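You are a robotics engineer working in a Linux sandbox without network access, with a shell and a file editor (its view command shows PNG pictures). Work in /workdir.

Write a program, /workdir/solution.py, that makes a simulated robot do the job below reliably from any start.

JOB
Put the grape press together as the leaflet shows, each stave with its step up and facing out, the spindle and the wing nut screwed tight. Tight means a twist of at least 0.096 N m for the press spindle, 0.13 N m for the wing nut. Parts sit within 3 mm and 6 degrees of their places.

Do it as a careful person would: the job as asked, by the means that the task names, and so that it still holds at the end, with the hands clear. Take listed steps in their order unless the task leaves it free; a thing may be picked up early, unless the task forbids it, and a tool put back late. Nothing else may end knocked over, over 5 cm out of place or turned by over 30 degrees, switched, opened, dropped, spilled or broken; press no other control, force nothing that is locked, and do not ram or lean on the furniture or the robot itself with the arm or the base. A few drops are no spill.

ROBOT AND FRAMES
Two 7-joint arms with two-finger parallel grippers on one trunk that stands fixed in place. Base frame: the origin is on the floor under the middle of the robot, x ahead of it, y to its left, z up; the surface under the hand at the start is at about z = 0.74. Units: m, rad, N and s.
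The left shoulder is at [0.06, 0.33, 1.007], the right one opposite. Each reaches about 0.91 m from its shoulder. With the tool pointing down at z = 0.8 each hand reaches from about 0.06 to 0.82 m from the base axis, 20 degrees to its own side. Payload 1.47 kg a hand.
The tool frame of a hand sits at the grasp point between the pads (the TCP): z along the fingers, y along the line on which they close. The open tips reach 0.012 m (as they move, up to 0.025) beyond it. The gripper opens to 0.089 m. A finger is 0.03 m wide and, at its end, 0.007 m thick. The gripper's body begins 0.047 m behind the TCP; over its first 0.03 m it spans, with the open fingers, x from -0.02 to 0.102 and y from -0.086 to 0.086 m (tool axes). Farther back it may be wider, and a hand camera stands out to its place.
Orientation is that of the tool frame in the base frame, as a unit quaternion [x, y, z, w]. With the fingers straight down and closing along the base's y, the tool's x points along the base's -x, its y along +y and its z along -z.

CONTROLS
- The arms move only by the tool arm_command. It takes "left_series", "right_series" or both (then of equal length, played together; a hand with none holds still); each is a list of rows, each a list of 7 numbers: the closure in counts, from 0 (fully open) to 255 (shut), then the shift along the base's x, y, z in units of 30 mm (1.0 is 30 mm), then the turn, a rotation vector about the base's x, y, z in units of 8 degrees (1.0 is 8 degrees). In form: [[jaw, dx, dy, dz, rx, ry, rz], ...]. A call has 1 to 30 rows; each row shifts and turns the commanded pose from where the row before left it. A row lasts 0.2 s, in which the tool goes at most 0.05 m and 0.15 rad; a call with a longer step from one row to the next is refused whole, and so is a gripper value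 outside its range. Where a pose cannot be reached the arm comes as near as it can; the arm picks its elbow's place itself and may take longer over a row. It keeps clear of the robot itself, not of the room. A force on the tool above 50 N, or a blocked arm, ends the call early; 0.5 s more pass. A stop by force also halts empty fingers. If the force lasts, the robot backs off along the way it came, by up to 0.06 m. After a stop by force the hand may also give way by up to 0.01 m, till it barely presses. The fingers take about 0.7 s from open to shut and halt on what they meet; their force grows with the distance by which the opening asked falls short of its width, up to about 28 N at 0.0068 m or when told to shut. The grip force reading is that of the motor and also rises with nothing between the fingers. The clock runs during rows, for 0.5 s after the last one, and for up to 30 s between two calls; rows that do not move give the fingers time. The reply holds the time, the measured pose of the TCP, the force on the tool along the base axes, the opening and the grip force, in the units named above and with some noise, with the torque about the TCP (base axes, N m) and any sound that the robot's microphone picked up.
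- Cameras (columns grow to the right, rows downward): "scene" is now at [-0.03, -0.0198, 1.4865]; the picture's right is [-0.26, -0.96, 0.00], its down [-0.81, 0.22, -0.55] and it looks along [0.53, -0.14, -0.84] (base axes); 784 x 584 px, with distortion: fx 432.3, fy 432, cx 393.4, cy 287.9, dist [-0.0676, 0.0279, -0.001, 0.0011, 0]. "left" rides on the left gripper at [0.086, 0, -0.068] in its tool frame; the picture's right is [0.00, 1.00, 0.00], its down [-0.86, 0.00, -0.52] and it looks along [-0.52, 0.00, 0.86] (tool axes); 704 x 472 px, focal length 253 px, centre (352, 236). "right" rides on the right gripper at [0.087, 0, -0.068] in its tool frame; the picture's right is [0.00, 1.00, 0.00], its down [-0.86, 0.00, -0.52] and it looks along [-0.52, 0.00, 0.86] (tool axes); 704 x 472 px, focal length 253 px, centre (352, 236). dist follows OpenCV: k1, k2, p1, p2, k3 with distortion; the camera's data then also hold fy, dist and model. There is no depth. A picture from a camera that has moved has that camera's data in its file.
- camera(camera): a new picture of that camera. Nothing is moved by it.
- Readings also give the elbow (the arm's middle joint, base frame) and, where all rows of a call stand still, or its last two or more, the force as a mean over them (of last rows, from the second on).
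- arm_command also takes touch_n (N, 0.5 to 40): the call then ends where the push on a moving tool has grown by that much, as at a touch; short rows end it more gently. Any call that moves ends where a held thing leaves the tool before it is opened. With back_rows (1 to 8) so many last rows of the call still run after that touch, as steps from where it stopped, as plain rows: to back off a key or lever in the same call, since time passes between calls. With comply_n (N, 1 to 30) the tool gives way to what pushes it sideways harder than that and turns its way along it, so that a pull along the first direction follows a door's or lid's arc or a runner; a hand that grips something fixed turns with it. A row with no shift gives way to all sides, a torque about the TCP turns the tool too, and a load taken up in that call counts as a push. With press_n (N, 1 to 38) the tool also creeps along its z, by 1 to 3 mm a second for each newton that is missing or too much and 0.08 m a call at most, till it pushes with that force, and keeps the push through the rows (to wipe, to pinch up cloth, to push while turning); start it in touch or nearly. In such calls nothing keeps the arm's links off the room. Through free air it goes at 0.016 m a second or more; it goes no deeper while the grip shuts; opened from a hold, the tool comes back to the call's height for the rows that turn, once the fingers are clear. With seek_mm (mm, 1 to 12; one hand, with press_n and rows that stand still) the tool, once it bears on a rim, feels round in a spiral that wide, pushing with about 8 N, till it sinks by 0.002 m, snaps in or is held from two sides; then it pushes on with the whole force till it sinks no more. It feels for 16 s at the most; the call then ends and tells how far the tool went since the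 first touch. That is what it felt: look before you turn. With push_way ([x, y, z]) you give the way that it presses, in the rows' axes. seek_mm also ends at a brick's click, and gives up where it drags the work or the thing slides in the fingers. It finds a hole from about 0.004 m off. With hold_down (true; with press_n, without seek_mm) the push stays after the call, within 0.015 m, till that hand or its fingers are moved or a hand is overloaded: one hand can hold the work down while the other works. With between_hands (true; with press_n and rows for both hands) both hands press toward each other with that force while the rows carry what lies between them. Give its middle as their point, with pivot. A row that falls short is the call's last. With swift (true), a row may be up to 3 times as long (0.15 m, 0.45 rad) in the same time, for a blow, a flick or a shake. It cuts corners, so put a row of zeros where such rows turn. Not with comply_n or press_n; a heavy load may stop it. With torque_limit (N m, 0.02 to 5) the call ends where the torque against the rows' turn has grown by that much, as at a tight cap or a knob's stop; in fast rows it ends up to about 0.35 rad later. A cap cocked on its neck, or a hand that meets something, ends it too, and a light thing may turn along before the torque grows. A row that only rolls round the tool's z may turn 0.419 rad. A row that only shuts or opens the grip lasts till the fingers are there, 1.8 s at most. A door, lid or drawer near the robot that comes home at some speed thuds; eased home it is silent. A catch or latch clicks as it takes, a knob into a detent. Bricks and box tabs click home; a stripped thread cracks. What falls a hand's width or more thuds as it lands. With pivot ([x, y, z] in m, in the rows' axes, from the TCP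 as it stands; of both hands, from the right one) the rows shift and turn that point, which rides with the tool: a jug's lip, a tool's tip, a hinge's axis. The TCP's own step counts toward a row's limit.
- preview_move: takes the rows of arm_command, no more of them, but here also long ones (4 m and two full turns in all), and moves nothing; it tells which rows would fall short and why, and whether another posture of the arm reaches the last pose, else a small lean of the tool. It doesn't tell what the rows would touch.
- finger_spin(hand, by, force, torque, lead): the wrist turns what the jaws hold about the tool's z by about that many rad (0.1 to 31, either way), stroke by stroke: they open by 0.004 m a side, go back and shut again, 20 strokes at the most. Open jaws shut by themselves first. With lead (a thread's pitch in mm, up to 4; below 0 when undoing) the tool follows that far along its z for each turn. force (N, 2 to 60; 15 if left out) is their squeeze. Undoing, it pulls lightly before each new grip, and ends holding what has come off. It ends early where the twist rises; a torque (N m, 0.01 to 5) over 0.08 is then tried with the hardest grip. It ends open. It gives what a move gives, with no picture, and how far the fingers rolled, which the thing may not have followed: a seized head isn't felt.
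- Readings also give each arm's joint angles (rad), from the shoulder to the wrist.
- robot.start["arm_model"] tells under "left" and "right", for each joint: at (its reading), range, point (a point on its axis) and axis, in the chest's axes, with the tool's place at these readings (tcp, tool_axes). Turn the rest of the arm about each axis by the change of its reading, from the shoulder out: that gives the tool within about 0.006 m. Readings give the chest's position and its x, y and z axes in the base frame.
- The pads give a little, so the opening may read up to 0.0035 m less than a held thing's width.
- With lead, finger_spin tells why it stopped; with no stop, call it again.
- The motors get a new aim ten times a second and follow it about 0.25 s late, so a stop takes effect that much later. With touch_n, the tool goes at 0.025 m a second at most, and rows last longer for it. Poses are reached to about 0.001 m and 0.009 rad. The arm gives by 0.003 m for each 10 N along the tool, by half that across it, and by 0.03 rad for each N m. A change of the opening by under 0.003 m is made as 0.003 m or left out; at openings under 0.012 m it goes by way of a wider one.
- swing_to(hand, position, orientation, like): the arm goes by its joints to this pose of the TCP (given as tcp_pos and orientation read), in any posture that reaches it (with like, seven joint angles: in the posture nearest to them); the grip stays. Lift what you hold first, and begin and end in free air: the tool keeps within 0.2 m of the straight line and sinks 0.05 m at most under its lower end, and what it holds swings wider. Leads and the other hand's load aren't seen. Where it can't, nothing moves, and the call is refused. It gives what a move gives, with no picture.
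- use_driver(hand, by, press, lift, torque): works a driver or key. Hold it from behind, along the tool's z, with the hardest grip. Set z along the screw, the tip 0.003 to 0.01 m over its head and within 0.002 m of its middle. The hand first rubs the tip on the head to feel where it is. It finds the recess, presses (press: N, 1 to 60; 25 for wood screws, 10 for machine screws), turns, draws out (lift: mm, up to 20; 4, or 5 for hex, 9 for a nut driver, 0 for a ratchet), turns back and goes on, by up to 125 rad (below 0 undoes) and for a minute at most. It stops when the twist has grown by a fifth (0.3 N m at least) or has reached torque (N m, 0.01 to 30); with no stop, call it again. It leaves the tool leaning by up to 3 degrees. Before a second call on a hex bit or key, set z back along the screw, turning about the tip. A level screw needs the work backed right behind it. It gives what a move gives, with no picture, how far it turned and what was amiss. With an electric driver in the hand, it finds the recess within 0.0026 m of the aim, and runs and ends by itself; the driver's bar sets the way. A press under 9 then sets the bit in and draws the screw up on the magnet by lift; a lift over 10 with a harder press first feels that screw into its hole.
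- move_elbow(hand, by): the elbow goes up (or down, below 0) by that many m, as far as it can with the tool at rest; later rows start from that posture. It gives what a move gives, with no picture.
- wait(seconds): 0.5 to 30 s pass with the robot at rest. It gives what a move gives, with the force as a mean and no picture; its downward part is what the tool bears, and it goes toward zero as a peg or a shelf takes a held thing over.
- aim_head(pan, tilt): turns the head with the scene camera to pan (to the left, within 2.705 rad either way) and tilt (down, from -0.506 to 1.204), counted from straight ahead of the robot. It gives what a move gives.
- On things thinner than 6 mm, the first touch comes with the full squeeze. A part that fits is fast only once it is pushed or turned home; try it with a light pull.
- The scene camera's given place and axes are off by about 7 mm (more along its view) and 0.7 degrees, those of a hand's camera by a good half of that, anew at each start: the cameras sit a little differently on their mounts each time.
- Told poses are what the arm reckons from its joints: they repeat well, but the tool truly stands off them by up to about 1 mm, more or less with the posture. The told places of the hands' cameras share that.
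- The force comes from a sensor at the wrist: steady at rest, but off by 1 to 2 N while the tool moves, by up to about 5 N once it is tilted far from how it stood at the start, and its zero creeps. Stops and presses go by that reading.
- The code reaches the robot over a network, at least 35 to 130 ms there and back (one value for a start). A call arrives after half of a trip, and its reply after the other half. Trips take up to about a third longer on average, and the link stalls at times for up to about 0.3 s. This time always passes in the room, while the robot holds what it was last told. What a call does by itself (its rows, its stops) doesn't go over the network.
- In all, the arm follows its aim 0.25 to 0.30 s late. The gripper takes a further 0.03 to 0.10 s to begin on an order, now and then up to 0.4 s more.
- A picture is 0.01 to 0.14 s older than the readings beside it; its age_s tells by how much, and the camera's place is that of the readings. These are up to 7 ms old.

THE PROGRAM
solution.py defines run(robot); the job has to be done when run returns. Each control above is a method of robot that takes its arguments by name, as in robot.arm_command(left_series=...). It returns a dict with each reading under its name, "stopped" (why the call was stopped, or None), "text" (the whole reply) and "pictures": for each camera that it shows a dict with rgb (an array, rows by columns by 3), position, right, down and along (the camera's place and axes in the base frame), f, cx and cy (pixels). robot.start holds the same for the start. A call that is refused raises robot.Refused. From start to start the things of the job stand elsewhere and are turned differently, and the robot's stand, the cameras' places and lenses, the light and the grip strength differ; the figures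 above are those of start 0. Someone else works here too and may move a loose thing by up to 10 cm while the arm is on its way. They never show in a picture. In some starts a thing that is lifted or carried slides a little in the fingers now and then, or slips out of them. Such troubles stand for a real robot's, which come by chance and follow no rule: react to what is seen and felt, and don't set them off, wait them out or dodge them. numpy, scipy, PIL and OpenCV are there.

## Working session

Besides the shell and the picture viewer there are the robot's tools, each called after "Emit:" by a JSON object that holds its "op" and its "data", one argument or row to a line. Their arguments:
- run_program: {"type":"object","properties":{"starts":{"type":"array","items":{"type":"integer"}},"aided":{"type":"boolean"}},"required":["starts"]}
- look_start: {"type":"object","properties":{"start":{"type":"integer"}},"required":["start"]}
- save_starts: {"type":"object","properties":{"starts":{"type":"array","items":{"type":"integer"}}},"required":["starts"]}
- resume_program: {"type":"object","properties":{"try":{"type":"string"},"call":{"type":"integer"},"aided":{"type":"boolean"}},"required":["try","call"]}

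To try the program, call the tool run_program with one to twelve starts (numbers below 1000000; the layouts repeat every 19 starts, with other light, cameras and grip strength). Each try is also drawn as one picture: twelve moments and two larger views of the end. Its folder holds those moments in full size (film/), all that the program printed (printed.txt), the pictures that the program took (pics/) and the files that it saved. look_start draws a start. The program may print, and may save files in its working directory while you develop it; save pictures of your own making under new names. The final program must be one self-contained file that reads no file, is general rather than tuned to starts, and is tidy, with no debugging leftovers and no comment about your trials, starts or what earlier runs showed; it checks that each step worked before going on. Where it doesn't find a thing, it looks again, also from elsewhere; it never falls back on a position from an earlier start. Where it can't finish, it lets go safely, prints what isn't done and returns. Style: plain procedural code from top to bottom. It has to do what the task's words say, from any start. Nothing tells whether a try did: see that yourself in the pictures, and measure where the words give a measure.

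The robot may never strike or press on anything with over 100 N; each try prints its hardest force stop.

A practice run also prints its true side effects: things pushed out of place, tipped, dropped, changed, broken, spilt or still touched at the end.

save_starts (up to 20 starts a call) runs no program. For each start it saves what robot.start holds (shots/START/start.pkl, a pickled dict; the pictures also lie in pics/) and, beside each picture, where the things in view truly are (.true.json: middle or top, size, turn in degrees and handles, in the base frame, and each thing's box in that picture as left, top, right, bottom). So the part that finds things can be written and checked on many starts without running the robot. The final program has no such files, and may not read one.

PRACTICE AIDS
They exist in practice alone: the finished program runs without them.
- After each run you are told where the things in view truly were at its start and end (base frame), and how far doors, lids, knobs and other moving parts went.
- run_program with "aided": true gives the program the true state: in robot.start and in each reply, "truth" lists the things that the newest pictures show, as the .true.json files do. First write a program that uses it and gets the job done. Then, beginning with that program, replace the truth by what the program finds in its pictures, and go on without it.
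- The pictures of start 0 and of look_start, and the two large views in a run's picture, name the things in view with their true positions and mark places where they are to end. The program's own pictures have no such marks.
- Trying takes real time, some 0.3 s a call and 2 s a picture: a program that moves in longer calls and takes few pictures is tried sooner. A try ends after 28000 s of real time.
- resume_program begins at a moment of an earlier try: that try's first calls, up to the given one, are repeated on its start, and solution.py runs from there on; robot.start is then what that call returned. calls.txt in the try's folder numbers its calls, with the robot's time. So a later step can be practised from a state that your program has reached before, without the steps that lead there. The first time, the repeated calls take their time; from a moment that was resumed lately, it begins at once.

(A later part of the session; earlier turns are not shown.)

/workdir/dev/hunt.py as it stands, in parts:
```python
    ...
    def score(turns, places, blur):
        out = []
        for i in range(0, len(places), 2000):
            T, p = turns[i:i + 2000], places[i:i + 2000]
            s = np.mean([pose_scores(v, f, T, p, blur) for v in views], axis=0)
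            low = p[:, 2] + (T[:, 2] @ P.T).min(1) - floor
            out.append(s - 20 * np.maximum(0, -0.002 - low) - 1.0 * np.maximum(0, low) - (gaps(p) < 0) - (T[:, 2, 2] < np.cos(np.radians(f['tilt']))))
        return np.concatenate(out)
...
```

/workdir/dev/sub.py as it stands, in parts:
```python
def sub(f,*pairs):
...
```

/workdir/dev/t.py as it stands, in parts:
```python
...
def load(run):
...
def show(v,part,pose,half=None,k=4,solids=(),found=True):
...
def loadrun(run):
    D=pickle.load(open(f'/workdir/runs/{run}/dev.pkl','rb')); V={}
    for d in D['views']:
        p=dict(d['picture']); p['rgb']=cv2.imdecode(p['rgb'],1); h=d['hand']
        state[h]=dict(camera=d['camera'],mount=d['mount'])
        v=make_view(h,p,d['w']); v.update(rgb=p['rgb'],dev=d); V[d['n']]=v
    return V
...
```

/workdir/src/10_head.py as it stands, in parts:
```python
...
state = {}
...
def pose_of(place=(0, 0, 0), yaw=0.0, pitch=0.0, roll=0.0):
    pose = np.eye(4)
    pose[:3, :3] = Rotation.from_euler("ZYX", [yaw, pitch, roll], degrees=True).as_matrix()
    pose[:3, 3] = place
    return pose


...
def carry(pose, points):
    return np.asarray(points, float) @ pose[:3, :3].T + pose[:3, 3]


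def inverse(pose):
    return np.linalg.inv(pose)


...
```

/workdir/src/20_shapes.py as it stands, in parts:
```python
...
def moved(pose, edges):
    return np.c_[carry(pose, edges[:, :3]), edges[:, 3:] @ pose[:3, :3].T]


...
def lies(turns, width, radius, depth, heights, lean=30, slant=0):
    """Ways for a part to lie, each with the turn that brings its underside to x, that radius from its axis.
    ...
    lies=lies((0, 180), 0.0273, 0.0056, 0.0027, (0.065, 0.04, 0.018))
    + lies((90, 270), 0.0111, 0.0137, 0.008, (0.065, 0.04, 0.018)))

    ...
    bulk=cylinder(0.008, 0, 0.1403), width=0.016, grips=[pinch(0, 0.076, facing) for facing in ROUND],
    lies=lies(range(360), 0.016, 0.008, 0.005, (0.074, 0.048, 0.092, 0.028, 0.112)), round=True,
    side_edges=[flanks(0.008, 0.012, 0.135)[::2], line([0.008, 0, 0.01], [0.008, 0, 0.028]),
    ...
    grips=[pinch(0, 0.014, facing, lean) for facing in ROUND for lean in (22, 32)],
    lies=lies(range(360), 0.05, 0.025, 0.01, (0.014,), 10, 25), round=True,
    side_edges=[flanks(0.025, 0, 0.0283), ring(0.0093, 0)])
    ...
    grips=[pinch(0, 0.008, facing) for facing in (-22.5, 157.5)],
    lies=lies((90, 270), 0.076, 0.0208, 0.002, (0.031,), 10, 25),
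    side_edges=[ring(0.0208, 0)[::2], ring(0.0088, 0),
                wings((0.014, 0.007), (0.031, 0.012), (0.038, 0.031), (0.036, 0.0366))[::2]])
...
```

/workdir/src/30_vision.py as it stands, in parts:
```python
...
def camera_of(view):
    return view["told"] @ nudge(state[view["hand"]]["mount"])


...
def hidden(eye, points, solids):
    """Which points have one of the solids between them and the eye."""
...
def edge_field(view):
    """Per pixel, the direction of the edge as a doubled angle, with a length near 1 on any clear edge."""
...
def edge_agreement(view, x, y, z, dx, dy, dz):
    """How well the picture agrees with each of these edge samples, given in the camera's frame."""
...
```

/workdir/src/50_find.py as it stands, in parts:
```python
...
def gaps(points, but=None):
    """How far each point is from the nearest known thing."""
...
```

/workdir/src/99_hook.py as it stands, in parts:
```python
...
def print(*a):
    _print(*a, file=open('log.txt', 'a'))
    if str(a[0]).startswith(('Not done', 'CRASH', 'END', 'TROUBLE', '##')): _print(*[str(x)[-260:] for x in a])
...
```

```bash
cd /workdir && cat src/70_job.py src/99_hook.py
```

```text
# ---------------------------------------------------------------- the staves

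def pocket(angle):
    """The seat of the stave at this angle from the back of the press."""
    hoop = next(seat for part, seat in state["built"] if part is POCKET_HOOP)
    return pose_of(hoop[:3, 3], wrap(yaw_of(hoop), 180) + angle) @ pose_of((0.074, 0, 0))


def filled(angle):
    return built_in(STAVE, pocket(angle))


def stave_ways(sources, angle):
    """The hands and grips that take a stave from one of the sources to this pocket, easiest first."""
    ways = [(ease(hand, pose @ grip) + ease(hand, state["press"] @ pocket(angle) @ grip), hand, source, grip)
            for hand in HANDS for source, pose in sources for grip in (grip_pose(STAVE, g) for g in STAVE["grips"])]
    return [way[1:] for way in sorted(ways, key=lambda way: tilt_of(way[3]) - way[0]) if way[0] > -np.inf]


def stand_stave(hand, angle):
    state[hand]["due"] = STAVE, pocket(angle)
    rim = pocket(angle) @ pose_of((0.005, 0, 0.022))
    travel(hand, shifted(goal_for(hand, rim), z=0.032))
    see_press(look(hand))
    touch_down(hand, goal_for(hand, rim))
    set_in(hand, goal_for(hand, pocket(angle)), 0.022, 0.0012)
    let_go(hand)


def empty_slot(rack, slot):
    state["slots"].remove(slot)
    rack["part"] = state["rack"] = rack_with(state["slots"])


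def stave_from_rack(angle):
    """Takes a stave from the rack to this pocket. Tells whether a hand can do that."""
    rack = find(state["rack"])
    for hand, slot, grip in stave_ways([(slot, rack["pose"] @ SLOTS[slot]) for slot in state["slots"]], angle):
        view = sight(hand, rack, rack["pose"] @ SLOTS[slot] @ grip, 0.026)
        if not view:
            raise Trouble("the rack isn't where it was")
        if stands_at(view, STAVE, rack["pose"] @ SLOTS[slot], 0.35) is None:
            empty_slot(rack, slot)
            raise Trouble("a stave is missing from the rack")
        grasp(hand, STAVE, rack["pose"] @ SLOTS[slot], grip, 0.0204)
        stand_stave(hand, angle)
        empty_slot(rack, slot)
        confirm(hand, STAVE, pocket(angle))
        return True
    return False


def stave_from_pocket(source, angle):
    for hand, _, grip in stave_ways([(source, state["press"] @ pocket(source))], angle):
        travel(hand, shifted(state["press"] @ pocket(source) @ grip, z=0.075))
        set_jaws(hand, 0.026)
        see_press(look(hand))
        grasp(hand, STAVE, state["press"] @ pocket(source), grip, 0.022)
        stand_stave(hand, angle)
        state["built"] = [(part, seat) for part, seat in state["built"] if apart(seat, pocket(source)) > 0.01]
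        confirm(hand, STAVE, pocket(angle))
        return True
    return False


def fill_pocket(angle, spare):
    """Stands a stave in a pocket. Where no hand can serve it from the rack, the stave goes by way of the spare one."""
    if not (filled(angle) or stave_from_rack(angle)
            or (filled(spare) or stave_from_rack(spare)) and stave_from_pocket(spare, angle)):
        raise Trouble("no stave can be brought to its pocket")


# ---------------------------------------------------------------- a spindle that has fallen

IN_STAND = pose_of((0, 0, 0.007))
RAISING_GRIP = grip_pose(FALLEN_SPINDLE, pinch(0, 0.0135, 180, 50))


def roughness(view, pose):
    """How much the picture varies along the smooth shank of a spindle that lies so."""
    shank = [[[x, y, 0.015] for x in np.arange(-0.057, -0.043, 0.0005)] for y in (-0.002, 0, 0.002)]
    pixels = project(view, carry(pose, shank)).astype(np.float32)
    return abs(np.diff(cv2.remap(view["image"], pixels, None, cv2.INTER_CUBIC), axis=1)).mean()


def find_fallen_spindle(first):
    """The spindle's pose on the table. Its thread tells it from other lines, and its top from its foot."""
    for overview in overviews(first):
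        centre = pose_of((state["press"][0, 3] - 0.02, overview["tool"][1, 3], 0))
        for pose, seen in candidates(overview, FALLEN_SPINDLE, centre, 0.21):
            if seen > 0.6:
                view = look_over(overview["hand"], pose, 0)
                ways = [refit(view, FALLEN_SPINDLE, pose @ pose_of(yaw=turn), 0.015) for turn in (0, 180)]
                pose, seen = min(ways, key=lambda way: roughness(view, way[0]))
                if seen > 0.6 and roughness(view, pose @ pose_of(yaw=180)) > 1.7 * roughness(view, pose):
                    return pose
    raise Trouble("the spindle wasn't found")


def take_fallen_spindle(hand, pose, grip):
    thing = dict(part=FALLEN_SPINDLE, pose=pose)
    if not sight(hand, thing, pose @ grip, 0.028):
        raise Trouble("the spindle has rolled away")
    grasp(hand, FALLEN_SPINDLE, thing["pose"], grip)


def raise_spindle(hand):
    """Lays a fallen spindle in a clear place. From there this hand takes it with leaning fingers to its stand."""
    pose = find_fallen_spindle(hand)
    helper, grip = choose_grip({}, FALLEN_SPINDLE, pose, seats_at(0))
    take_fallen_spindle(helper, pose, grip)
    points = np.vstack([FALLEN_SPINDLE["sparse"][:, :3], carry(RAISING_GRIP, hand_points(0.028))])
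    pose = max((pose_of(place, turn) for place in side_places(helper, 0.04) for turn in ROUND),
               key=lambda spot: ease(helper, spot @ grip) + ease(hand, spot @ RAISING_GRIP) + room(spot, points))
    put_down(helper, pose, 0)
    let_go(helper)
    take_fallen_spindle(hand, pose, RAISING_GRIP)
    load = state[hand]["load"]
    load.update(part=SPINDLE, held=load["held"] @ LIE, home=load["home"] @ LIE)
    seats = [inverse(state["press"]) @ find(STAND)["pose"] @ IN_STAND @ turn for turn in seats_at(0)]
    put_down(hand, state["press"] @ best_seat(hand, load["held"], seats)[1], 0.03)
    let_go(hand)


# ---------------------------------------------------------------- the threads

PITCH = 0.002


def turn(hand, angle, **options):
    """Turns the tool clockwise about the upright, following the thread."""
    count = int(np.ceil(abs(angle) / 15))
    return play(hand, [np.array([0, 0, -PITCH * angle / 360, 0, 0, -np.radians(angle)]) / count] * count, **options)


def stroke(hand, limit):
    """Screws by half a turn, the last of it in small steps. Tells whether the twist has reached the limit."""
    end, twists = yaw_of(state[hand]["aim"]) - 180, [-1.0, -1.0, -1.0]
    turn(hand, 180, torque_limit=0.08)
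    while np.mean(sorted(twists)[-3:]) < limit:
        rest = wrap(yaw_of(state[hand]["aim"]) - end - 90) + 90
        if rest < 0.5:
            return False
        turn(hand, min(rest, 4))
        twists.append(reading(hand, "ft_torque")[2])
    return True


def screw_down(hand, way, tight, opening):
    """Screws the held part down by about that way, till the twist is tight. The jaws open so wide to turn back."""
    part, idle = state[hand]["load"]["part"], []
    for count in range(int(2 * way / PITCH) + 8):
        idle.append(reading(hand, "ft_torque")[2])
        set_jaws(hand, 0)
        if stroke(hand, np.median(idle) + tight):
            if abs(count * PITCH / 2 - way) > 0.004:
                raise Trouble(f"the {part['name']} gets tight at the wrong height")
            return
        if state[hand]["load"]:
            level = tool(hand)[2, 3]
            sink(hand, level)
            rise(hand, 0.006, step=0.001, touch_n=5)
            if tool(hand)[2, 3] > level + 0.003:
                raise Trouble(f"the thread of the {part['name']} didn't catch")
            sink(hand, level)
            state[hand]["load"] = None
        set_jaws(hand, opening)
        play(hand, [[0, 0, 0, 0, 0, np.pi / 8]] * 8)
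    raise Trouble(f"the {part['name']} doesn't get tight")


def screw_in_spindle():
    if state.pop("missed", None) is SPINDLE:
        raise_spindle(state["last"])
    seats = seats_at(0.056)
    hand, stand = fetch(STAND, seats, SPINDLE, IN_STAND, 0.04)
    seat = best_seat(hand, state[hand]["load"]["held"], seats, turn=120)[1]
    bring(hand, seat, 0.03)
    set_in(hand, goal_for(hand, seat), 0, 0.001)
    screw_down(hand, 0.010, 0.14, 0.03)
    stand["part"] = EMPTY_STAND
    let_go(hand)
    state["built"].append((SPINDLE, pose_of((0, 0, 0.046))))


def screw_on_nut():
    seats = seats_at(0.1795)
    hand, nut = fetch(NUT, seats)
    seat = best_seat(hand, state[hand]["load"]["held"], seats, turn=120)[1]
    bring(hand, seat, 0.0068)
    touch_down(hand, goal_for(hand, seat @ pose_of((0.005, 0, 0.0068))))
    set_in(hand, goal_for(hand, seat), 0.0068, 0.002, doubt=0.0014)
    screw_down(hand, 0.012, 0.23, FULL_OPENING)
    forget(nut)
    let_go(hand)
    state["built"].append((NUT, pose_of((0, 0, 0.1686))))


# ---------------------------------------------------------------- the job

def get_ready():
    """Finds the base, calibrates both hand cameras on it and looks where the parts lie."""
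    state.update(loose=[], built=[], press=find_base())
    if not (calibrate("right") and calibrate("left")):
        raise Trouble("the press base wasn't seen clearly")
    state["built"].append((BASE, np.eye(4)))
    survey([state["rack"], TOP_HOOP, BLOCK, BLOCK], "left")
    survey([POCKET_HOOP, PLATE, DISC, STAND, NUT], "right")


STEPS = [
    ("the search for the parts", get_ready, ()),
    ("the drain disc", put_on, (DISC, seats_at(0.04), 0.016, 0.001)),
    ("the pocket hoop", put_on, (POCKET_HOOP, seats_at(0.04, (0, 180)), 0.0295, 0.0012)),
    *[("the back staves", fill_pocket, (angle, 90)) for angle in (-90, -60, -30, 0, 30, 60, 90)],
    *[("the front staves", fill_pocket, (angle, 120)) for angle in (-120, -150, 180, 150, 120)],
    ("the top hoop", put_on, (TOP_HOOP, seats_at(0.1262), 0.0188, 0.0015, 0.0105)),
    ("the spindle", screw_in_spindle, ()),
    ("the pressing plate", put_on, (PLATE, seats_at(0.056), 0.1303, 0.002, 0.024)),
    ("the first block", put_on, (BLOCK, seats_at(0.112), 0.0743, 0.002)),
    ("the second block", put_on, (BLOCK, seats_at(0.1403), 0.046, 0.002)),
    ("the wing nut", screw_on_nut, ()),
]


def begin():
    start = state["reading"] = robot.start
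    slots = list(range(len(SLOTS)))
    state.update(loose=[], built=[], chest=pose_of(start["chest position"]), slots=slots, rack=rack_with(slots))
    for hand in HANDS:
        model = start["arm_model"][hand]
        state[hand] = dict(model=model, shoulder=carry(state["chest"], model["point"][0]), aim=tool(hand), jaw=0,
                           camera=inverse(tool(hand)) @ told_camera(start["pictures"][hand]), mount=np.zeros(6),
                           table=0.74, load=None, due=None, settled=True)


def run(the_robot):
    global robot
    robot = the_robot
    begin()
    for number, (_, step, arguments) in enumerate(STEPS):
        for _ in range(5):
            fault = attempt(step, *arguments)
            if not fault:
                break
            for hand in HANDS:
                attempt(free_hand, hand)
        else:
            print(f"Not done, because {fault}: {', '.join(dict.fromkeys(name for name, _, _ in STEPS[number:]))}.")
            break
    for hand in HANDS:
        attempt(travel, hand, PARKS[hand])


# ---------------------------------------------------------------- dev hook
import pickle, time, copy, inspect, traceback
np.set_printoptions(suppress=True, linewidth=200, precision=1)
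DEV = dict(calls=0, views=[], snaps={}, poses={})
_print = print
def print(*a):
    _print(*a, file=open('log.txt', 'a'))
    if str(a[0]).startswith(('Not done', 'CRASH', 'END', 'TROUBLE', '##')): _print(*[str(x)[-260:] for x in a])
_ti = Trouble.__init__
def _init(self, m):
    _ti(self, m); print('TROUBLE c%d' % DEV['calls'], m, *([_mm(tool(state['last']))] if 'slipped' in m else []))
Trouble.__init__ = _init
RESUME = None
#RESUME
def _mm(p): return '[%s|%.1f t%.1f]' % (' '.join('%.1f' % v for v in p[:3, 3] * 1000), yaw_of(p), tilt_of(p))
def _who():
    return '/'.join(list(dict.fromkeys(f.function for f in inspect.stack(0)[2:8][::-1] if not f.function.startswith(('_', '<')) and f.function not in ('play', 'call', 'run', 'move', 'f')))[-2:])
_call = call
def call(control, **a):
    try:
        r = _call(control, **a)
    except robot.Refused as e:
        print('REFUSED', control, str(e)[:300]); raise
    DEV['calls'] += 1
    h = a.get('hand') or ('left' if 'left_series' in a else 'right')
    DEV['poses'][DEV['calls']] = (h, tool(h), r[h + '_wrist_force'], r[h + '_ft_torque'])
    if control != 'wait':
        ex = [l for l in r['text'].split('\n') if not l.startswith(('left_', 'right_', 'chest', 'head', 'time', 'stops so', 'left joints', 'right joints')) and 'mean force' not in l]
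        ex = [e.replace("; the commanded pose now lies on the row's line, as far along as the tool got", '').replace('the force on the tool changed by as much as was asked', 'TOUCH') for e in ex]
        print(' c%d %.0f %s %s %s F%s T%s w%.1f %s' % (DEV['calls'], r['time'], h[0], _who(), _mm(tool(h)), r[h + '_wrist_force'], r[h + '_ft_torque'], r[h + '_grip_width'] * 1000, ex or ''))
    return r
_make_view = make_view
def make_view(hand, picture, width):
    v = _make_view(hand, picture, width); DEV['calls'] += 1; v['n'] = DEV['calls']
    DEV['views'].append(dict(hand=hand, n=v['n'], who=_who(), w=width, mount=state[hand]['mount'].copy(), camera=state[hand]['camera'],
        picture={k: (cv2.imencode('.png', np.asarray(x))[1] if k == 'rgb' else x) for k, x in picture.items()}, fits=[],
        things=[(t['part']['name'], t['pose'].copy()) for t in things_about()], slots=list(state.get('slots', []))))
    v['dev'] = DEV['views'][-1]
    return v
_fit = fit
def fit(views, part, start, *a, **k):
    p, q = _fit(views, part, start, *a, **k)
    if part['name'] == 'load': return p, q
    views[-1]['dev']['fits'].append((part['name'], p.copy(), q, _who()))
    if q > 0.55 or 'scan' not in _who():
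        print('   FIT v%d %s %s %s q%.2f moved %s' % (views[-1]['n'], _who(), part['name'], _mm(p), q, _mm(inverse(start) @ p)))
    return p, q
_set_in = set_in
def set_in(hand, goal, *a, **k):
    c = DEV['calls']; name = state[hand]['load']['part']['name']
    try:
        return _set_in(hand, goal, *a, **k)
    finally:
        print('  SET', name, hand, 'calls', DEV['calls'] - c, 'off', (inverse(goal) @ tool(hand))[:3, 3] * 1000 * [1, 1, -1])
_stands_at = stands_at
def stands_at(view, part, pose, least):
    p = _stands_at(view, part, pose, least)
    if p is None: print('## doubt c%d' % DEV['calls'], part['name'], least)
    return p
_touch_down = touch_down
def touch_down(hand, goal):
    held = state[hand]['load']['held']; _touch_down(hand, goal)
    print('  RIM', hand, '%.1f' % ((state[hand]['load']['held'] - held)[2, 3] * 1000))
_see_load = see_load
def see_load(view):
    load = state[view['hand']]['load']; held = load['held']
    _see_load(view)
    print('  HELD', load['part']['name'], (load['held'] - held)[:3, 3] * 1000, 'tilt %.1f' % tilt_of(inverse(held) @ load['held']))
_run = run
def run(r):
    global begin
    t = time.process_time()
    def logged(i, name, step, args):
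        key = '%02d %s %s' % (i, name, args[0] if step is fill_pocket else '')
        def f(*a):
            print('STEP', key, 'call', DEV['calls'], 'cpu %.0f' % (time.process_time() - t))
            DEV['snaps'][(DEV['calls'], i, key)] = pickle.dumps({k: v for k, v in state.items() if k != 'reading'})
            pickle.dump(DEV, open('dev.pkl', 'wb')) if i in (3, 15) else 0
            step(*a)
        return name, f, args
    STEPS[:] = [logged(i, *s) for i, s in enumerate(STEPS)]
    if RESUME:
        import base64, zlib
        DEV['calls'], i, blob = RESUME
        def begin():
            state.update(pickle.loads(zlib.decompress(base64.b64decode(blob)))); state['reading'] = r.start
            for h in HANDS: state[h].setdefault('due', None)
            known = {p['name']: p for p in globals().values() if isinstance(p, dict) and 'sparse' in p}
            known['stave rack'] = state['rack'] = rack_with(state['slots'])
            for th in state['loose']: th['part'] = known.get(th['part']['name'], th['part'])
            state['built'] = [(known[p['name']], s) for p, s in state['built']]
        STEPS[:] = STEPS[i:]
        if 'experiment' in globals(): STEPS[:] = [('experiment', experiment, ())]
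    try:
        _run(r)
    except Exception as e:
        print('TB', traceback.format_exc()); print('CRASH', repr(e))
    print('END calls', DEV['calls'], 'cpu %.0f' % (time.process_time() - t))
    pickle.dump(DEV, open('dev.pkl', 'wb'))
```

```bash
cd /workdir && cat dev/hunt.py dev/t45.py dev/x_fall3.py dev/t.py; cat build.sh dev/final.py dev/resume.py dev/sub.py
```

```text
WING = [(0.014, 0.007), (0.031, 0.012), (0.038, 0.031), (0.036, 0.0366), (0.027, 0.0376), (0.014, 0.025)]
def fallen(part, more, solids=(), round_=False, tilt=180):
    edges = np.vstack([part["sparse"], *more])
    edges = edges[np.linspace(0, len(edges) - 1, min(len(edges), 170)).astype(int)]
    return dict(part=part, name=part['name'], edges=edges, solids=part["solids"] + list(solids), round=round_, tilt=tilt)
def sides(r, z0, z1): return [line([0, y, z0], [0, y, z1]) for y in (r, -r)]
FALL = {f['name']: f for f in [
    fallen(NUT, [ring(0.0208, 0)[::2], ring(0.0088, 0)] + [line([e * a[0], y, a[1]], [e * b[0], y, b[1]]) for e in (1, -1) for y in (0.0037, -0.0037) for a, b in zip(WING[:3], WING[1:])], [cylinder(0.0208, 0, 0.0025)]),
    fallen(STAVE, []),
    fallen(BLOCK, [ring(0.0093, 0), *sides(0.025, 0, 0.0283)], round_=True),
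    fallen(SPINDLE, [np.vstack([[0.008, 0, z, 0, 1, 0] for z in np.arange(0.034, 0.135, 0.004)]), line([0.008, 0, 0.01], [0.008, 0, 0.028])], round_=True),
    fallen(TOP_HOOP, [], tilt=45), fallen(POCKET_HOOP, [], tilt=45), fallen(DISC, [], tilt=45), fallen(PLATE, [], tilt=45)]}

WAYS = Rotation.random(300, random_state=0).apply([0, 0, 1])
def hidden_from(eye, points, solids):
    return hidden(dict(told=pose_of(eye), hand='none'), points, solids)
state['none'] = dict(mount=np.zeros(6))
def table(f):
    if 'seen' not in f:
        mid = f['edges'][:, :3].mean(0)
        f['seen'] = np.array([~hidden_from(mid + 0.27 * w, f['edges'][:, :3], f['solids']) for w in WAYS], np.float32)
    return f['seen']

def pose_scores(view, f, turns, places, blur):
    cam = camera_of(view); edges = f['edges'].astype(np.float32); mid = edges[:, :3].mean(0) * [0, 0, 1]
    key = 'field%g' % blur
    if key not in view: view[key] = cv2.GaussianBlur(edge_field(view), (0, 0), blur) if blur else edge_field(view)
    R = (cam[:3, :3].T @ turns).astype(np.float32); t = ((places - cam[:3, 3]) @ cam[:3, :3]).astype(np.float32)
    eye = -np.einsum('nij,ni->nj', R, t)
    if f['round']:
        a = np.arctan2(eye[:, 1], eye[:, 0]); R = R @ Rotation.from_euler('z', a[:, None]).as_matrix().astype(np.float32); eye = -np.einsum('nij,ni->nj', R, t)
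    w = table(f)[(eye @ WAYS.T.astype(np.float32)).argmax(1)]
    P = (edges[:, :3] - mid).astype(np.float32)
    x, y, z = (R[:, i] @ P.T + t[:, i:i + 1] for i in range(3)); dx, dy, dz = (R[:, i] @ edges[:, 3:].T for i in range(3))
    u, v = x / z, y / z; du, dv = dx - u * dz, dy - v * dz
    fl, cx, cy = np.float32([view["f"], *view["centre"]])
    seen = cv2.remap(view[key], u * fl + cx, v * fl + cy, cv2.INTER_LINEAR)
    n = du * du + dv * dv
    ag = (seen[..., 0] * (dv * dv - du * du) - seen[..., 1] * 2 * du * dv) / (n + 1e-9)
    w = w * np.sqrt(n)
    return (ag * w).sum(1) / (w.sum(1) + 10)

def hunt(views, f, centre, span, n0=200000, keep=4000, rounds=40, seed=0, log=False):
    rng = np.random.default_rng(seed); P = f['edges'][::4, :3] - f['edges'][:, :3].mean(0) * [0, 0, 1]; size = np.linalg.norm(P, axis=1).max()
    floor = 0.7405
    def score(turns, places, blur):
        out = []
        for i in range(0, len(places), 2000):
            T, p = turns[i:i + 2000], places[i:i + 2000]
            s = np.mean([pose_scores(v, f, T, p, blur) for v in views], axis=0)
            low = p[:, 2] + (T[:, 2] @ P.T).min(1) - floor
            out.append(s - 20 * np.maximum(0, -0.002 - low) - 1.0 * np.maximum(0, low) - (gaps(p) < 0) - (T[:, 2, 2] < np.cos(np.radians(f['tilt']))))
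        return np.concatenate(out)
    tilts = np.where(rng.uniform(size=n0) < 0.5, rng.uniform(0, f['tilt'], n0), rng.choice([0, 90] if f['tilt'] > 90 else [0], n0) + rng.normal(0, 8, n0))
    spin = np.where(rng.uniform(size=n0) < 0.5, rng.uniform(0, 360, n0), rng.choice([0, 90, 180, 270], n0))
    turns = Rotation.from_euler('ZYZ', np.c_[rng.uniform(0, 360, n0), tilts, spin], degrees=True).as_matrix()
    places = centre[:3, 3] + rng.uniform(-span, span, (n0, 3)); places[:, 2] = floor - (turns[:, 2] @ P.T).min(1) + rng.exponential(0.008, n0)
    s = score(turns, places, 2); best = np.argsort(-s)[:keep]; turns, places = turns[best], places[best]
    for k in range(rounds):
        blur = 2 if k < rounds * 0.4 else 1 if k < rounds * 0.7 else 0
        n = len(places); lam = int(np.clip(8000 // n, 3, 200)); step = 0.005 * 0.95 ** k * rng.uniform(0.1, 1, (lam, n, 1)); step[0] = 0
        T = Rotation.from_rotvec((rng.normal(size=(lam, n, 3)) * step / size * 1.5).reshape(-1, 3)).as_matrix().reshape(lam, n, 3, 3) @ turns
        p = places + rng.normal(size=(lam, n, 3)) * step
        s = score(T.reshape(-1, 3, 3), p.reshape(-1, 3), blur).reshape(lam, n); j = s.argmax(0); s = s.max(0)
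        best = np.argsort(-s)[:max(8, int(n * 0.87))]; turns, places, s = T[j, np.arange(n)][best], p[j, np.arange(n)][best], s[best]
    pose = pose_of(places[0]); pose[:3, :3] = turns[0]
    return pose @ pose_of(-f['edges'][:, :3].mean(0) * [0, 0, 1]), s[0]
import os; os.environ['OMP_NUM_THREADS']='1'; os.environ['OPENBLAS_NUM_THREADS']='1'
exec(open('/workdir/dev/t.py').read()); exec(open('/workdir/dev/hunt.py').read()); cv2.setNumThreads(1)
name=sys.argv[1]; ims=[]
def restore(blob):
    state.update(pickle.loads(blob))
for run in sorted(glob.glob('/workdir/runs/039_*')):
    r=run.split('/')[-1]; V=loadrun(r); D=pickle.load(open(run+'/dev.pkl','rb'))
    for nm,hand,place,ns,blob in D['drops']:
        if nm==name:
            restore(blob); views=[V[n] for n in ns]; f=FALL[name]; t=time.time()
            res=[hunt(views,f,place,0.15,seed=s) for s in (0,1)]; p,s=res[0]
            print(r,[(np.round(carry(p,[0,0,f['edges'][:,2].mean()])*1000).tolist(),int(np.degrees(np.arccos(p[2,2]))),round(float(s),2)) for p,s in res],'%.0fs'%((time.time()-t)/2),flush=True)
            im=cv2.resize(show(views[1],f,p,half=75,k=2),(300,300)); cv2.putText(im,r[4:]+' %.2f'%s,(5,20),0,0.7,(255,0,0),2); ims.append(im)
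while len(ims)%4: ims.append(ims[0]*0)
cv2.imwrite('/workdir/pics/m%s.png'%sys.argv[2],np.vstack([np.hstack(ims[i:i+4]) for i in range(0,len(ims),4)])[...,::-1])

def round_views(hand, place):
    views = []
    for turn in (-110, 0, 110):
        travel(hand, aloft(hand, aim(place[:3, 3], bearing(hand, place) + turn)))
        views.append(look(hand))
    return views

def drop(hand, rng, name, far):
    start = aloft(hand, state[hand]['aim']); start = shifted(start, z=0.0)
    if name in ('wing nut', 'block', 'pressing plate'): start = shifted(start, z=0.03)
    move(hand, start)
    way = (state['press'] - start)[:3, 3] * [1, 1, 0] + [rng.uniform(0, 0.08), 0, 0]
    room = max(0, np.linalg.norm(way) - 0.17)
    n = int(rng.uniform(0.1, 1) * room / 0.03) if far else 0
    row = list(way / np.linalg.norm(way) * (1 if far else 0.3)) + [0, 0, rng.uniform(-0.6, 0.6)]
    w = state[hand]['load']['part']['width']; state[hand]['load'] = None
    j = int(255 * (1 - (w + 0.006) / FULL_OPENING))
    call('arm_command', **{hand + '_series': [[255] + row] * n + [[j] + row] * 3 + [[j] + [0] * 6] * 8})
    state[hand].update(aim=tool(hand), jaw=0); play(hand, [np.zeros(6)] * 3)
    place = levelled(hand, tool(hand))
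    views = round_views(hand, place)
    print('## DROP', name, hand, [v['n'] for v in views], (place[:2, 3] * 1000).round())
    DEV.setdefault('drops', []).append((name, hand, place, [v['n'] for v in views], pickle.dumps({k: v for k, v in state.items() if k != 'reading'})))

def experiment():
    rng = np.random.default_rng(int(abs(state['press'][0, 3] * 1e7)))
    def one(part):
        if part is STAVE:
            rack = find(state['rack']); ways = stave_ways([(slot, rack['pose'] @ SLOTS[slot]) for slot in state['slots']], 60)
            hand, slot, grip = ways[int(rng.integers(len(ways)))]
            if not sight(hand, rack, rack['pose'] @ SLOTS[slot] @ grip, 0.026): return
            grasp(hand, STAVE, rack['pose'] @ SLOTS[slot], grip, 0.0204); empty_slot(rack, slot)
        elif part is SPINDLE:
            hand, stand = fetch(STAND, seats_at(0.056), SPINDLE, IN_STAND, 0.04); stand['part'] = EMPTY_STAND
        else:
            hand, thing = fetch(part, seats_at(0.12)); forget(thing)
        drop(hand, rng, part['name'], rng.uniform() < (0.9 if part is STAVE or part is SPINDLE else 0.5))
    for part in (NUT, SPINDLE, BLOCK, STAVE, TOP_HOOP):
        if attempt(one, part):
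            for h in HANDS: attempt(free_hand, h)
STEPS[:] = STEPS[:3] + [('experiment', experiment, ())]
import sys,glob,pickle,json,time
sys.path.insert(0,'/workdir/dev')
from mont import shots,gam,mont
exec(''.join(open(f).read() for f in sorted(glob.glob('/workdir/src/*.py')) if not f.endswith('99_hook.py')))
np.set_printoptions(suppress=True,linewidth=170,precision=2)
CAM=pose_of([0.0865,0,-0.068]); _a=np.arcsin(0.5185); CAM[:3,:3]=np.array([[0,1,0],[-np.cos(_a),0,-np.sin(_a)],[-np.sin(_a),0,np.cos(_a)]]).T
def load(run):
    s=shots(run)
    for h in ('left','right'):
        cs=[c for c in s if c['hand']==h]
        if not cs: continue
        Ts=[]
        for c in cs:
            T=pose_of(c['tcp']); T[:3,:3]=Rotation.from_quat(c['quat']).as_matrix(); Ts.append(inverse(T)@told_camera(c))
        T=np.median(Ts,0); T[:3,:3]=Rotation.from_matrix(T[:3,:3]).as_matrix()
        state[h]=dict(camera=T,mount=np.zeros(6))
    V=[]
    for c in s:
        if c['hand']=='scene': continue
        v=make_view(c['hand'],c,c['w']); v['name']=c['name']; v['rgb']=c['rgb']; V.append(v)
    return V,s[0].get('T')
def show(v,part,pose,half=None,k=4,solids=(),found=True):
    e=moved(pose,part['edges']); px=project(v,e[:,:3])
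    vis=in_picture(v,px)&~hidden(camera_of(v)[:3,3],e[:,:3],[*v['solids'],*moved_solids(pose,part['solids']),*solids])
    q=px[vis] if vis.any() else px
    c=(q.min(0)+q.max(0))/2; half=half or int((q.max(0)-q.min(0)).max()/2+10)
    x0,y0=int(c[0]-half),int(c[1]-half); 
    if k is None or k>20: k=(k or 500)/(2*half)
    M=np.array([[k,0,-k*x0],[0,k,-k*y0]],float)
    im=cv2.warpAffine(gam(v['rgb'],0.6),M,(int(2*half*k),int(2*half*k)),flags=cv2.INTER_CUBIC)
    for p in px[vis]: cv2.circle(im,(int(round((p[0]-x0)*k*8)),int(round((p[1]-y0)*k*8))),8,(0,255,0),-1,cv2.LINE_AA,3)
    return im
def residuals(items,part):
    """items: (view,pose,mount,solids). Per edge group: offset along the level normal and in z (mm)."""
    for gi,g in enumerate(part['groups']):
        A=[];b=[];nv=0;nc=0
        sub=dict(part,edges=g)
        for v,pose,mount,sol in items:
            state[v['hand']]['mount']=mount
            m=match(v,sub,pose,2,sol); nv+=m['visible']; nc+=m['close']
            if not len(m['points']): continue
            idx=[np.argmin(abs(g[:,:3]-p).sum(1)) for p in m['points']]; t=g[idx,3:]
            n=np.c_[t[:,1],-t[:,0],0*t[:,0]]; z=np.tile([0,0,1.],(len(t),1))
            if abs(t[0,2])>0.9: n=np.tile([1.,0,0],(len(t),1)); z=np.tile([0,1.,0],(len(t),1))
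            f=lambda d:((project(v,carry(pose,m['points']+d))-m['pixels'])*m['normals']).sum(1)
            e=f(0); A.append(np.c_[f(n*1e-3)-e,f(z*1e-3)-e]); b.append(-e)
        if not A: print(gi,'none'); continue
        A=np.vstack(A); b=np.concatenate(b); x=np.zeros(2)
        for _ in range(20):
            w=1/(1+((A@x-b)/0.4)**2); x=np.linalg.solve(A.T@(A*w[:,None])+np.eye(2)*1e-1,A.T@(b*w))
        print(gi,'p0',g[0,:3]*1000,'out,z',x,'n',len(b),'vis',nv,'close %.2f'%(nc/max(nv,1)),'mad %.2f'%np.median(abs(A@x-b)))
RUNS=['013_start19','013_start21']+['014_start%d'%k for k in (0,9,26,30,35,41)]
def profile(items,r,z,solids=(),reach=2.5,bins=180):
    part=shape([ring(r,z,bins)],solids); A=[];B=[]
    for v,pose,mount,sol in items:
        state[v['hand']]['mount']=mount; m=match(v,part,pose,reach,sol)
        if not len(m['points']): continue
        c=inverse(pose)@camera_of(v); d=np.c_[(m['pixels']-v['centre'])/v['f'],np.ones(len(m['pixels']))]@c[:3,:3].T
        P=c[:3,3]+d*((z-c[2,3])/d[:,2])[:,None]; A.append(np.arctan2(P[:,1],P[:,0])); B.append(np.hypot(P[:,0],P[:,1]))
    A=np.concatenate(A);B=np.concatenate(B); k=np.round(A/2/np.pi*bins).astype(int)%bins
    pr=np.array([np.median(B[k==i]) if (k==i).any() else np.nan for i in range(bins)]); pr[np.isnan(pr)]=np.nanmean(pr)
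    F=np.fft.rfft(pr-pr.mean())/bins*2; top=np.argsort(-abs(F))[:3]
    print('mean %.2f'%(pr.mean()*1e3),[(int(n),round(abs(F[n])*1e3,2),round(-np.degrees(np.angle(F[n]))/max(n,1),1)) for n in top],'min %.2f max %.2f'%(pr.min()*1e3,pr.max()*1e3))
    return pr
def tune(make,x,items,slack,rounds=4):
    """items: list of [views,pose,mount,solids]; fits geometry parameters (mm) with a free pose per item."""
    names=list(x); v0=np.array([x[n] for n in names],float)
    mk=lambda v:make(**{n:a*1e-3 for n,a in zip(names,v)})
    for it in range(rounds):
        part=mk(v0); D=[(mk(v0+np.eye(len(v0))[i]*1e-4)['edges'][:,:3]-part['edges'][:,:3])/1e-4 for i in range(len(v0))]
        from scipy.spatial import cKDTree
        tree=cKDTree(part['edges'][:,:3]); N=np.eye(len(v0))*3.; g=np.zeros(len(v0)); Q=[]
        for I in items:
            vs,p,m,sol=I; state[vs[0]['hand']]['mount']=m; p,q=fit(vs,part,p,slack,sol,reaches=(2.5,2,1.5)); I[1]=p; Q.append(q); rows=[];es=[]
            for v in vs:
                mm=match(v,part,p,2,sol)
                if not len(mm['points']): continue
                idx=tree.query(mm['points'])[1]; f=lambda P:((project(v,carry(p,P))-mm['pixels'])*mm['normals']).sum(1)
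                e=f(mm['points']); rows.append(np.c_[np.array([(f(mm['points']+d[idx]*1e-2)-e)/1e-2 for d in D]).T,np.array([(f(carry(nudge(np.eye(6)[i]*1e-5),mm['points']))-e)/1e-5*slack[i] for i in range(6)]).T]); es.append(e)
            A=np.vstack(rows); e=np.concatenate(es); w=1/(1+(e/0.5)**2); H=A.T@(A*w[:,None]); b=A.T@(e*w); n=len(v0)
            C=np.linalg.inv(H[n:,n:]+np.eye(6)*0.36); N+=H[:n,:n]-H[:n,n:]@C@H[n:,:n]; g+=b[:n]-H[:n,n:]@C@b[n:]
        v0=v0-1.5*np.linalg.solve(N,g)
    print({n:round(float(a),2) for n,a in zip(names,v0)},'q',np.array(Q))
    return mk(v0)
def loadrun(run):
    D=pickle.load(open(f'/workdir/runs/{run}/dev.pkl','rb')); V={}
    for d in D['views']:
        p=dict(d['picture']); p['rgb']=cv2.imdecode(p['rgb'],1); h=d['hand']
        state[h]=dict(camera=d['camera'],mount=d['mount'])
        v=make_view(h,p,d['w']); v.update(rgb=p['rgb'],dev=d); V[d['n']]=v
    return V
def use(v): state[v['hand']]=dict(camera=v['dev']['camera'],mount=v['dev']['mount'],table=0.74); return v
def fitted(v,name,k=-1): return [f for f in v['dev']['fits'] if f[0]==name][k][1]
def at(run,n,D={}):
    """Restores the state of the step that view n belongs to."""
    if run not in D: D[run]=pickle.load(open(f'/workdir/runs/{run}/dev.pkl','rb'))['snaps']
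    k=max(k for k in D[run] if k[0]<n); state.update(pickle.loads(D[run][k]))
    known={p['name']:p for p in globals().values() if isinstance(p,dict) and 'sparse' in p}
    state['built']=[(known[p['name']],s) for p,s in state['built']]
    for th in state['loose']: th['part']=known.get(th['part']['name'],th['part']) if 'rack' not in th['part']['name'] else th['part']
    return k
#!/bin/bash
# build.sh dev|final
cd /workdir
if [ "$1" = final ]; then python3 dev/final.py; else cat src/*.py > solution.py; fi
python3 -c "import ast;ast.parse(open('/workdir/solution.py').read())" && wc -l solution.py
import glob
s=''.join(open(f).read() for f in sorted(glob.glob('/workdir/src/[1-8]*.py')))
a="yaws=list(yaws),\n                groups=edges, **facts)"
assert a in s
s=s.replace(a,"yaws=list(yaws),\n                **facts)")
open('/workdir/solution.py','w').write(s)
import sys,pickle,glob,base64,zlib
run,key=sys.argv[1:3]
D=pickle.load(open(f'/workdir/runs/{run}/dev.pkl','rb'))
k=[k for k in D['snaps'] if (key.startswith('c') and key[1:].isdigit() and k[0]==int(key[1:])) or key in k[2]][0]; blob=D['snaps'][k]
s=''.join(open(f).read() for f in sorted(glob.glob('/workdir/src/*.py')))
s=s.replace('#RESUME',f'RESUME = ({k[0]}, {k[1]}, {base64.b64encode(zlib.compress(blob)).decode()!r})')
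if len(sys.argv)>3: s+=open(sys.argv[3]).read()
open('/workdir/solution.py','w').write(s); print(run,k)
def sub(f,*pairs):
    f='/workdir/src/'+f; s=open(f).read()
    for a,b in pairs:
        if isinstance(a,tuple):
            i=s.index(a[0]); j=s.index(a[1],i) if a[1] else len(s); s=s[:i]+b+s[j:]
        else:
            assert a in s,(f,a)
            s=s.replace(a,b)
    open(f,'w').write(s)
```

```bash
cd /workdir && cat > src/65_fallen.py <<'EOF'

# ---------------------------------------------------------------- a part that has fallen

SIDES = np.float32(Rotation.random(300, random_state=0).apply([0, 0, 1]))
CHANCE = np.random.default_rng(0)


def all_round(part):
    """The part with its edges on all sides, counted from its middle, and how well they show from each of the SIDES."""
    edges = np.vstack([part["sparse"], *part.get("side_edges", [])])
    edges = edges[np.linspace(0, len(edges) - 1, min(len(edges), 170)).astype(int)]
    middle = np.array([0, 0, edges[:, 2].mean()])
    shown = [~hidden(middle + 0.27 * side, edges[:, :3], part["solids"])
             * np.linalg.norm(np.cross(edges[:, 3:], side), axis=1) for side in SIDES]
    return dict(part, middle=middle, edges=np.float32(moved(pose_of(-middle), edges)), shown=np.float32(shown))


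def pose_scores(view, model, turns, places):
    """How well the picture agrees with the model at each of many turns and places."""
    to_camera, edges = inverse(camera_of(view)), model["edges"].T
    turns, places = np.float32(to_camera[:3, :3] @ turns), np.float32(carry(to_camera, places))
    if model.get("round"):
        x, y, _ = -np.einsum("nij,ni->jn", turns, places)
        turns = turns @ np.float32(Rotation.from_rotvec(np.outer(np.arctan2(y, x), [0, 0, 1])).as_matrix())
    weights = model["shown"][(-np.einsum("nij,ni->nj", turns, places) @ SIDES.T).argmax(1)]
    points = [turns[:, axis] @ edges[:3] + places[:, axis, None] for axis in range(3)]
    agreements = edge_agreement(view, *points, *(turns[:, axis] @ edges[3:] for axis in range(3)))
    return (agreements * weights).sum(1) / (weights.sum(1) + 10)


def resting_height(model, turns):
    return 0.74 - (turns[:, 2] @ model["edges"][::4, :3].T).min(1)


def likelihoods(views, model, turns, places, blur):
    """The scores of many poses in the views, less for those in the air, in the table or in a known thing."""
    views = [dict(view, field=cv2.GaussianBlur(edge_field(view), (0, 0), blur)) for view in views]
    scores = [np.mean([pose_scores(view, model, turns[i:i + 2000], places[i:i + 2000]) for view in views], axis=0)
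              for i in range(0, len(places), 2000)]
    lift = places[:, 2] - resting_height(model, turns)
    impossible = (gaps(places) < 0) | (turns[:, 2, 2] < np.cos(np.radians(model.get("tilt", 45))))
    return np.concatenate(scores) - np.maximum(0.3 * lift, -20 * (lift + 0.002)) - impossible


def hunt(views, part, centre, span, count=200000):
    """The likeliest of all poses of the part up to span round the centre, and its score."""
    model, most = all_round(part), part.get("tilt", 45)
    angles = CHANCE.uniform(0, [360, most, 360], (count, 3))
    flat = CHANCE.uniform(size=(count, 3)) < [0, 0.5, 0.5]
    angles[flat] = angles[flat].round(0) // 46 % 4 * 0 + np.round(angles[flat] / 90) * 90 + CHANCE.normal(0, 6, flat.sum())
    turns = Rotation.from_euler("ZYZ", angles, degrees=True).as_matrix()
    places = centre[:3, 3] + CHANCE.uniform(-span, span, (count, 3))
    places[:, 2] = resting_height(model, turns) + CHANCE.exponential(CHANCE.choice([0.008, 0.008, 0.06], count))
    best = np.argsort(-likelihoods(views, model, turns, places, 2))[:4000]
    for stride, blur in zip(0.005 * 0.95 ** np.arange(40), np.linspace(2.4, 0.1, 40)):
        turns, places, tries = turns[best], places[best], np.clip(8000 // len(best), 3, 200)
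        steps = CHANCE.normal(size=(tries, len(best), 6)) * CHANCE.uniform(0.1, 1, (tries, len(best), 1)) * stride
        steps[0] = 0
        spins = Rotation.from_rotvec(1.5 * steps[..., 3:].reshape(-1, 3) / abs(model["edges"][:, :3]).max())
        turns, places = spins.as_matrix() @ np.tile(turns, (tries, 1, 1)), (places + steps[..., :3]).reshape(-1, 3)
        scores = likelihoods(views, model, turns, places, blur)
        best = scores.reshape(tries, -1).argmax(0) * len(best) + np.arange(len(best))
        best = best[np.argsort(-scores[best])[:int(0.87 * len(best))]]
    pose = pose_of(places[best[0]])
    pose[:3, :3] = turns[best[0]]
    return scores[best[0]], pose @ pose_of(-model["middle"])
EOF
sed -i 's|angles\[flat\].round(0) // 46 % 4 \* 0 + ||' src/65_fallen.py
python3 - <<'EOF'
exec(open('/workdir/dev/sub.py').read())
sub('20_shapes.py',
 ("    + lies((90, 270), 0.0111, 0.0137, 0.008, (0.065, 0.04, 0.018)))", "    + lies((90, 270), 0.0111, 0.0137, 0.008, (0.065, 0.04, 0.018)), tilt=150)"),
 ("(0.074, 0.048, 0.092, 0.028, 0.112)), round=True,", "(0.074, 0.048, 0.092, 0.028, 0.112)), tilt=150, round=True,"),
 ("(0.014,), 10, 25), round=True,", "(0.014,), 10, 25), tilt=95, round=True,"),
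 ("(0.031,), 10, 25),\n", "(0.031,), 10, 25), tilt=135,\n"),
)
EOF
cat > dev/t46.py <<'EOF'
import os; os.environ['OMP_NUM_THREADS']='1'; os.environ['OPENBLAS_NUM_THREADS']='1'
exec(open('/workdir/dev/t.py').read()); cv2.setNumThreads(1)
name=sys.argv[1]; ims=[]
P={p['name']:p for p in list(globals().values()) if isinstance(p,dict) and 'sparse' in p}
for run in sorted(glob.glob('/workdir/runs/039_*')):
    r=run.split('/')[-1]; V=loadrun(r); D=pickle.load(open(run+'/dev.pkl','rb'))
    for nm,hand,place,ns,blob in D['drops']:
        if nm==name:
            state.update(pickle.loads(blob)); views=[V[n] for n in ns]; f=P[name]; t=time.time()
            res=[hunt(views,f,place,0.15) for s in (0,1)]; s,p=res[0]; m=all_round(f)
            print(name,r,[(np.round(carry(p,m['middle'])*1000).tolist(),int(np.degrees(np.arccos(p[2,2]))),round(float(s),2)) for s,p in res],'%.0fs'%((time.time()-t)/2),flush=True)
            im=cv2.resize(show(views[1],dict(f,edges=moved(pose_of(m['middle']),m['edges'])),p,half=75,k=2),(300,300)); cv2.putText(im,r[4:]+' %.2f'%s,(5,20),0,0.7,(255,0,0),2); ims.append(im)
while len(ims)%4: ims.append(ims[0]*0)
cv2.imwrite('/workdir/pics/m%s.png'%sys.argv[2],np.vstack([np.hstack(ims[i:i+4]) for i in range(0,len(ims),4)])[...,::-1])
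EOF
nproc; (python3 dev/t46.py "wing nut" 1 > /tmp/a1 2>&1 & python3 dev/t46.py spindle 2 > /tmp/a2 2>&1 & python3 dev/t46.py stave 3 > /tmp/a3 2>&1 & python3 dev/t46.py block 4 > /tmp/a4 2>&1 & python3 dev/t46.py "top hoop" 5 > /tmp/a5 2>&1 & wait); cat /tmp/a[1-5]
```

```text
2
Traceback (most recent call last):
  File "/workdir/dev/t46.py", line 2, in <module>
    exec(open('/workdir/dev/t.py').read()); cv2.setNumThreads(1)
    ~~~~^^^^^^^^^^^^^^^^^^^^^^^^^^^^^^^^^^
  File "<string>", line 4, in <module>
  File "<string>", line 1208, in <module>
NameError: name 'FALLEN_SPINDLE' is not defined
Traceback (most recent call last):
  File "/workdir/dev/t46.py", line 2, in <module>
    exec(open('/workdir/dev/t.py').read()); cv2.setNumThreads(1)
    ~~~~^^^^^^^^^^^^^^^^^^^^^^^^^^^^^^^^^^
  File "<string>", line 4, in <module>
  File "<string>", line 1208, in <module>
NameError: name 'FALLEN_SPINDLE' is not defined
Traceback (most recent call last):
  File "/workdir/dev/t46.py", line 2, in <module>
    exec(open('/workdir/dev/t.py').read()); cv2.setNumThreads(1)
    ~~~~^^^^^^^^^^^^^^^^^^^^^^^^^^^^^^^^^^
  File "<string>", line 4, in <module>
  File "<string>", line 1208, in <module>
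NameError: name 'FALLEN_SPINDLE' is not defined
Traceback (most recent call last):
  File "/workdir/dev/t46.py", line 2, in <module>
    exec(open('/workdir/dev/t.py').read()); cv2.setNumThreads(1)
    ~~~~^^^^^^^^^^^^^^^^^^^^^^^^^^^^^^^^^^
  File "<string>", line 4, in <module>
  File "<string>", line 1208, in <module>
NameError: name 'FALLEN_SPINDLE' is not defined
Traceback (most recent call last):
  File "/workdir/dev/t46.py", line 2, in <module>
    exec(open('/workdir/dev/t.py').read()); cv2.setNumThreads(1)
    ~~~~^^^^^^^^^^^^^^^^^^^^^^^^^^^^^^^^^^
  File "<string>", line 4, in <module>
  File "<string>", line 1208, in <module>
NameError: name 'FALLEN_SPINDLE' is not defined
```

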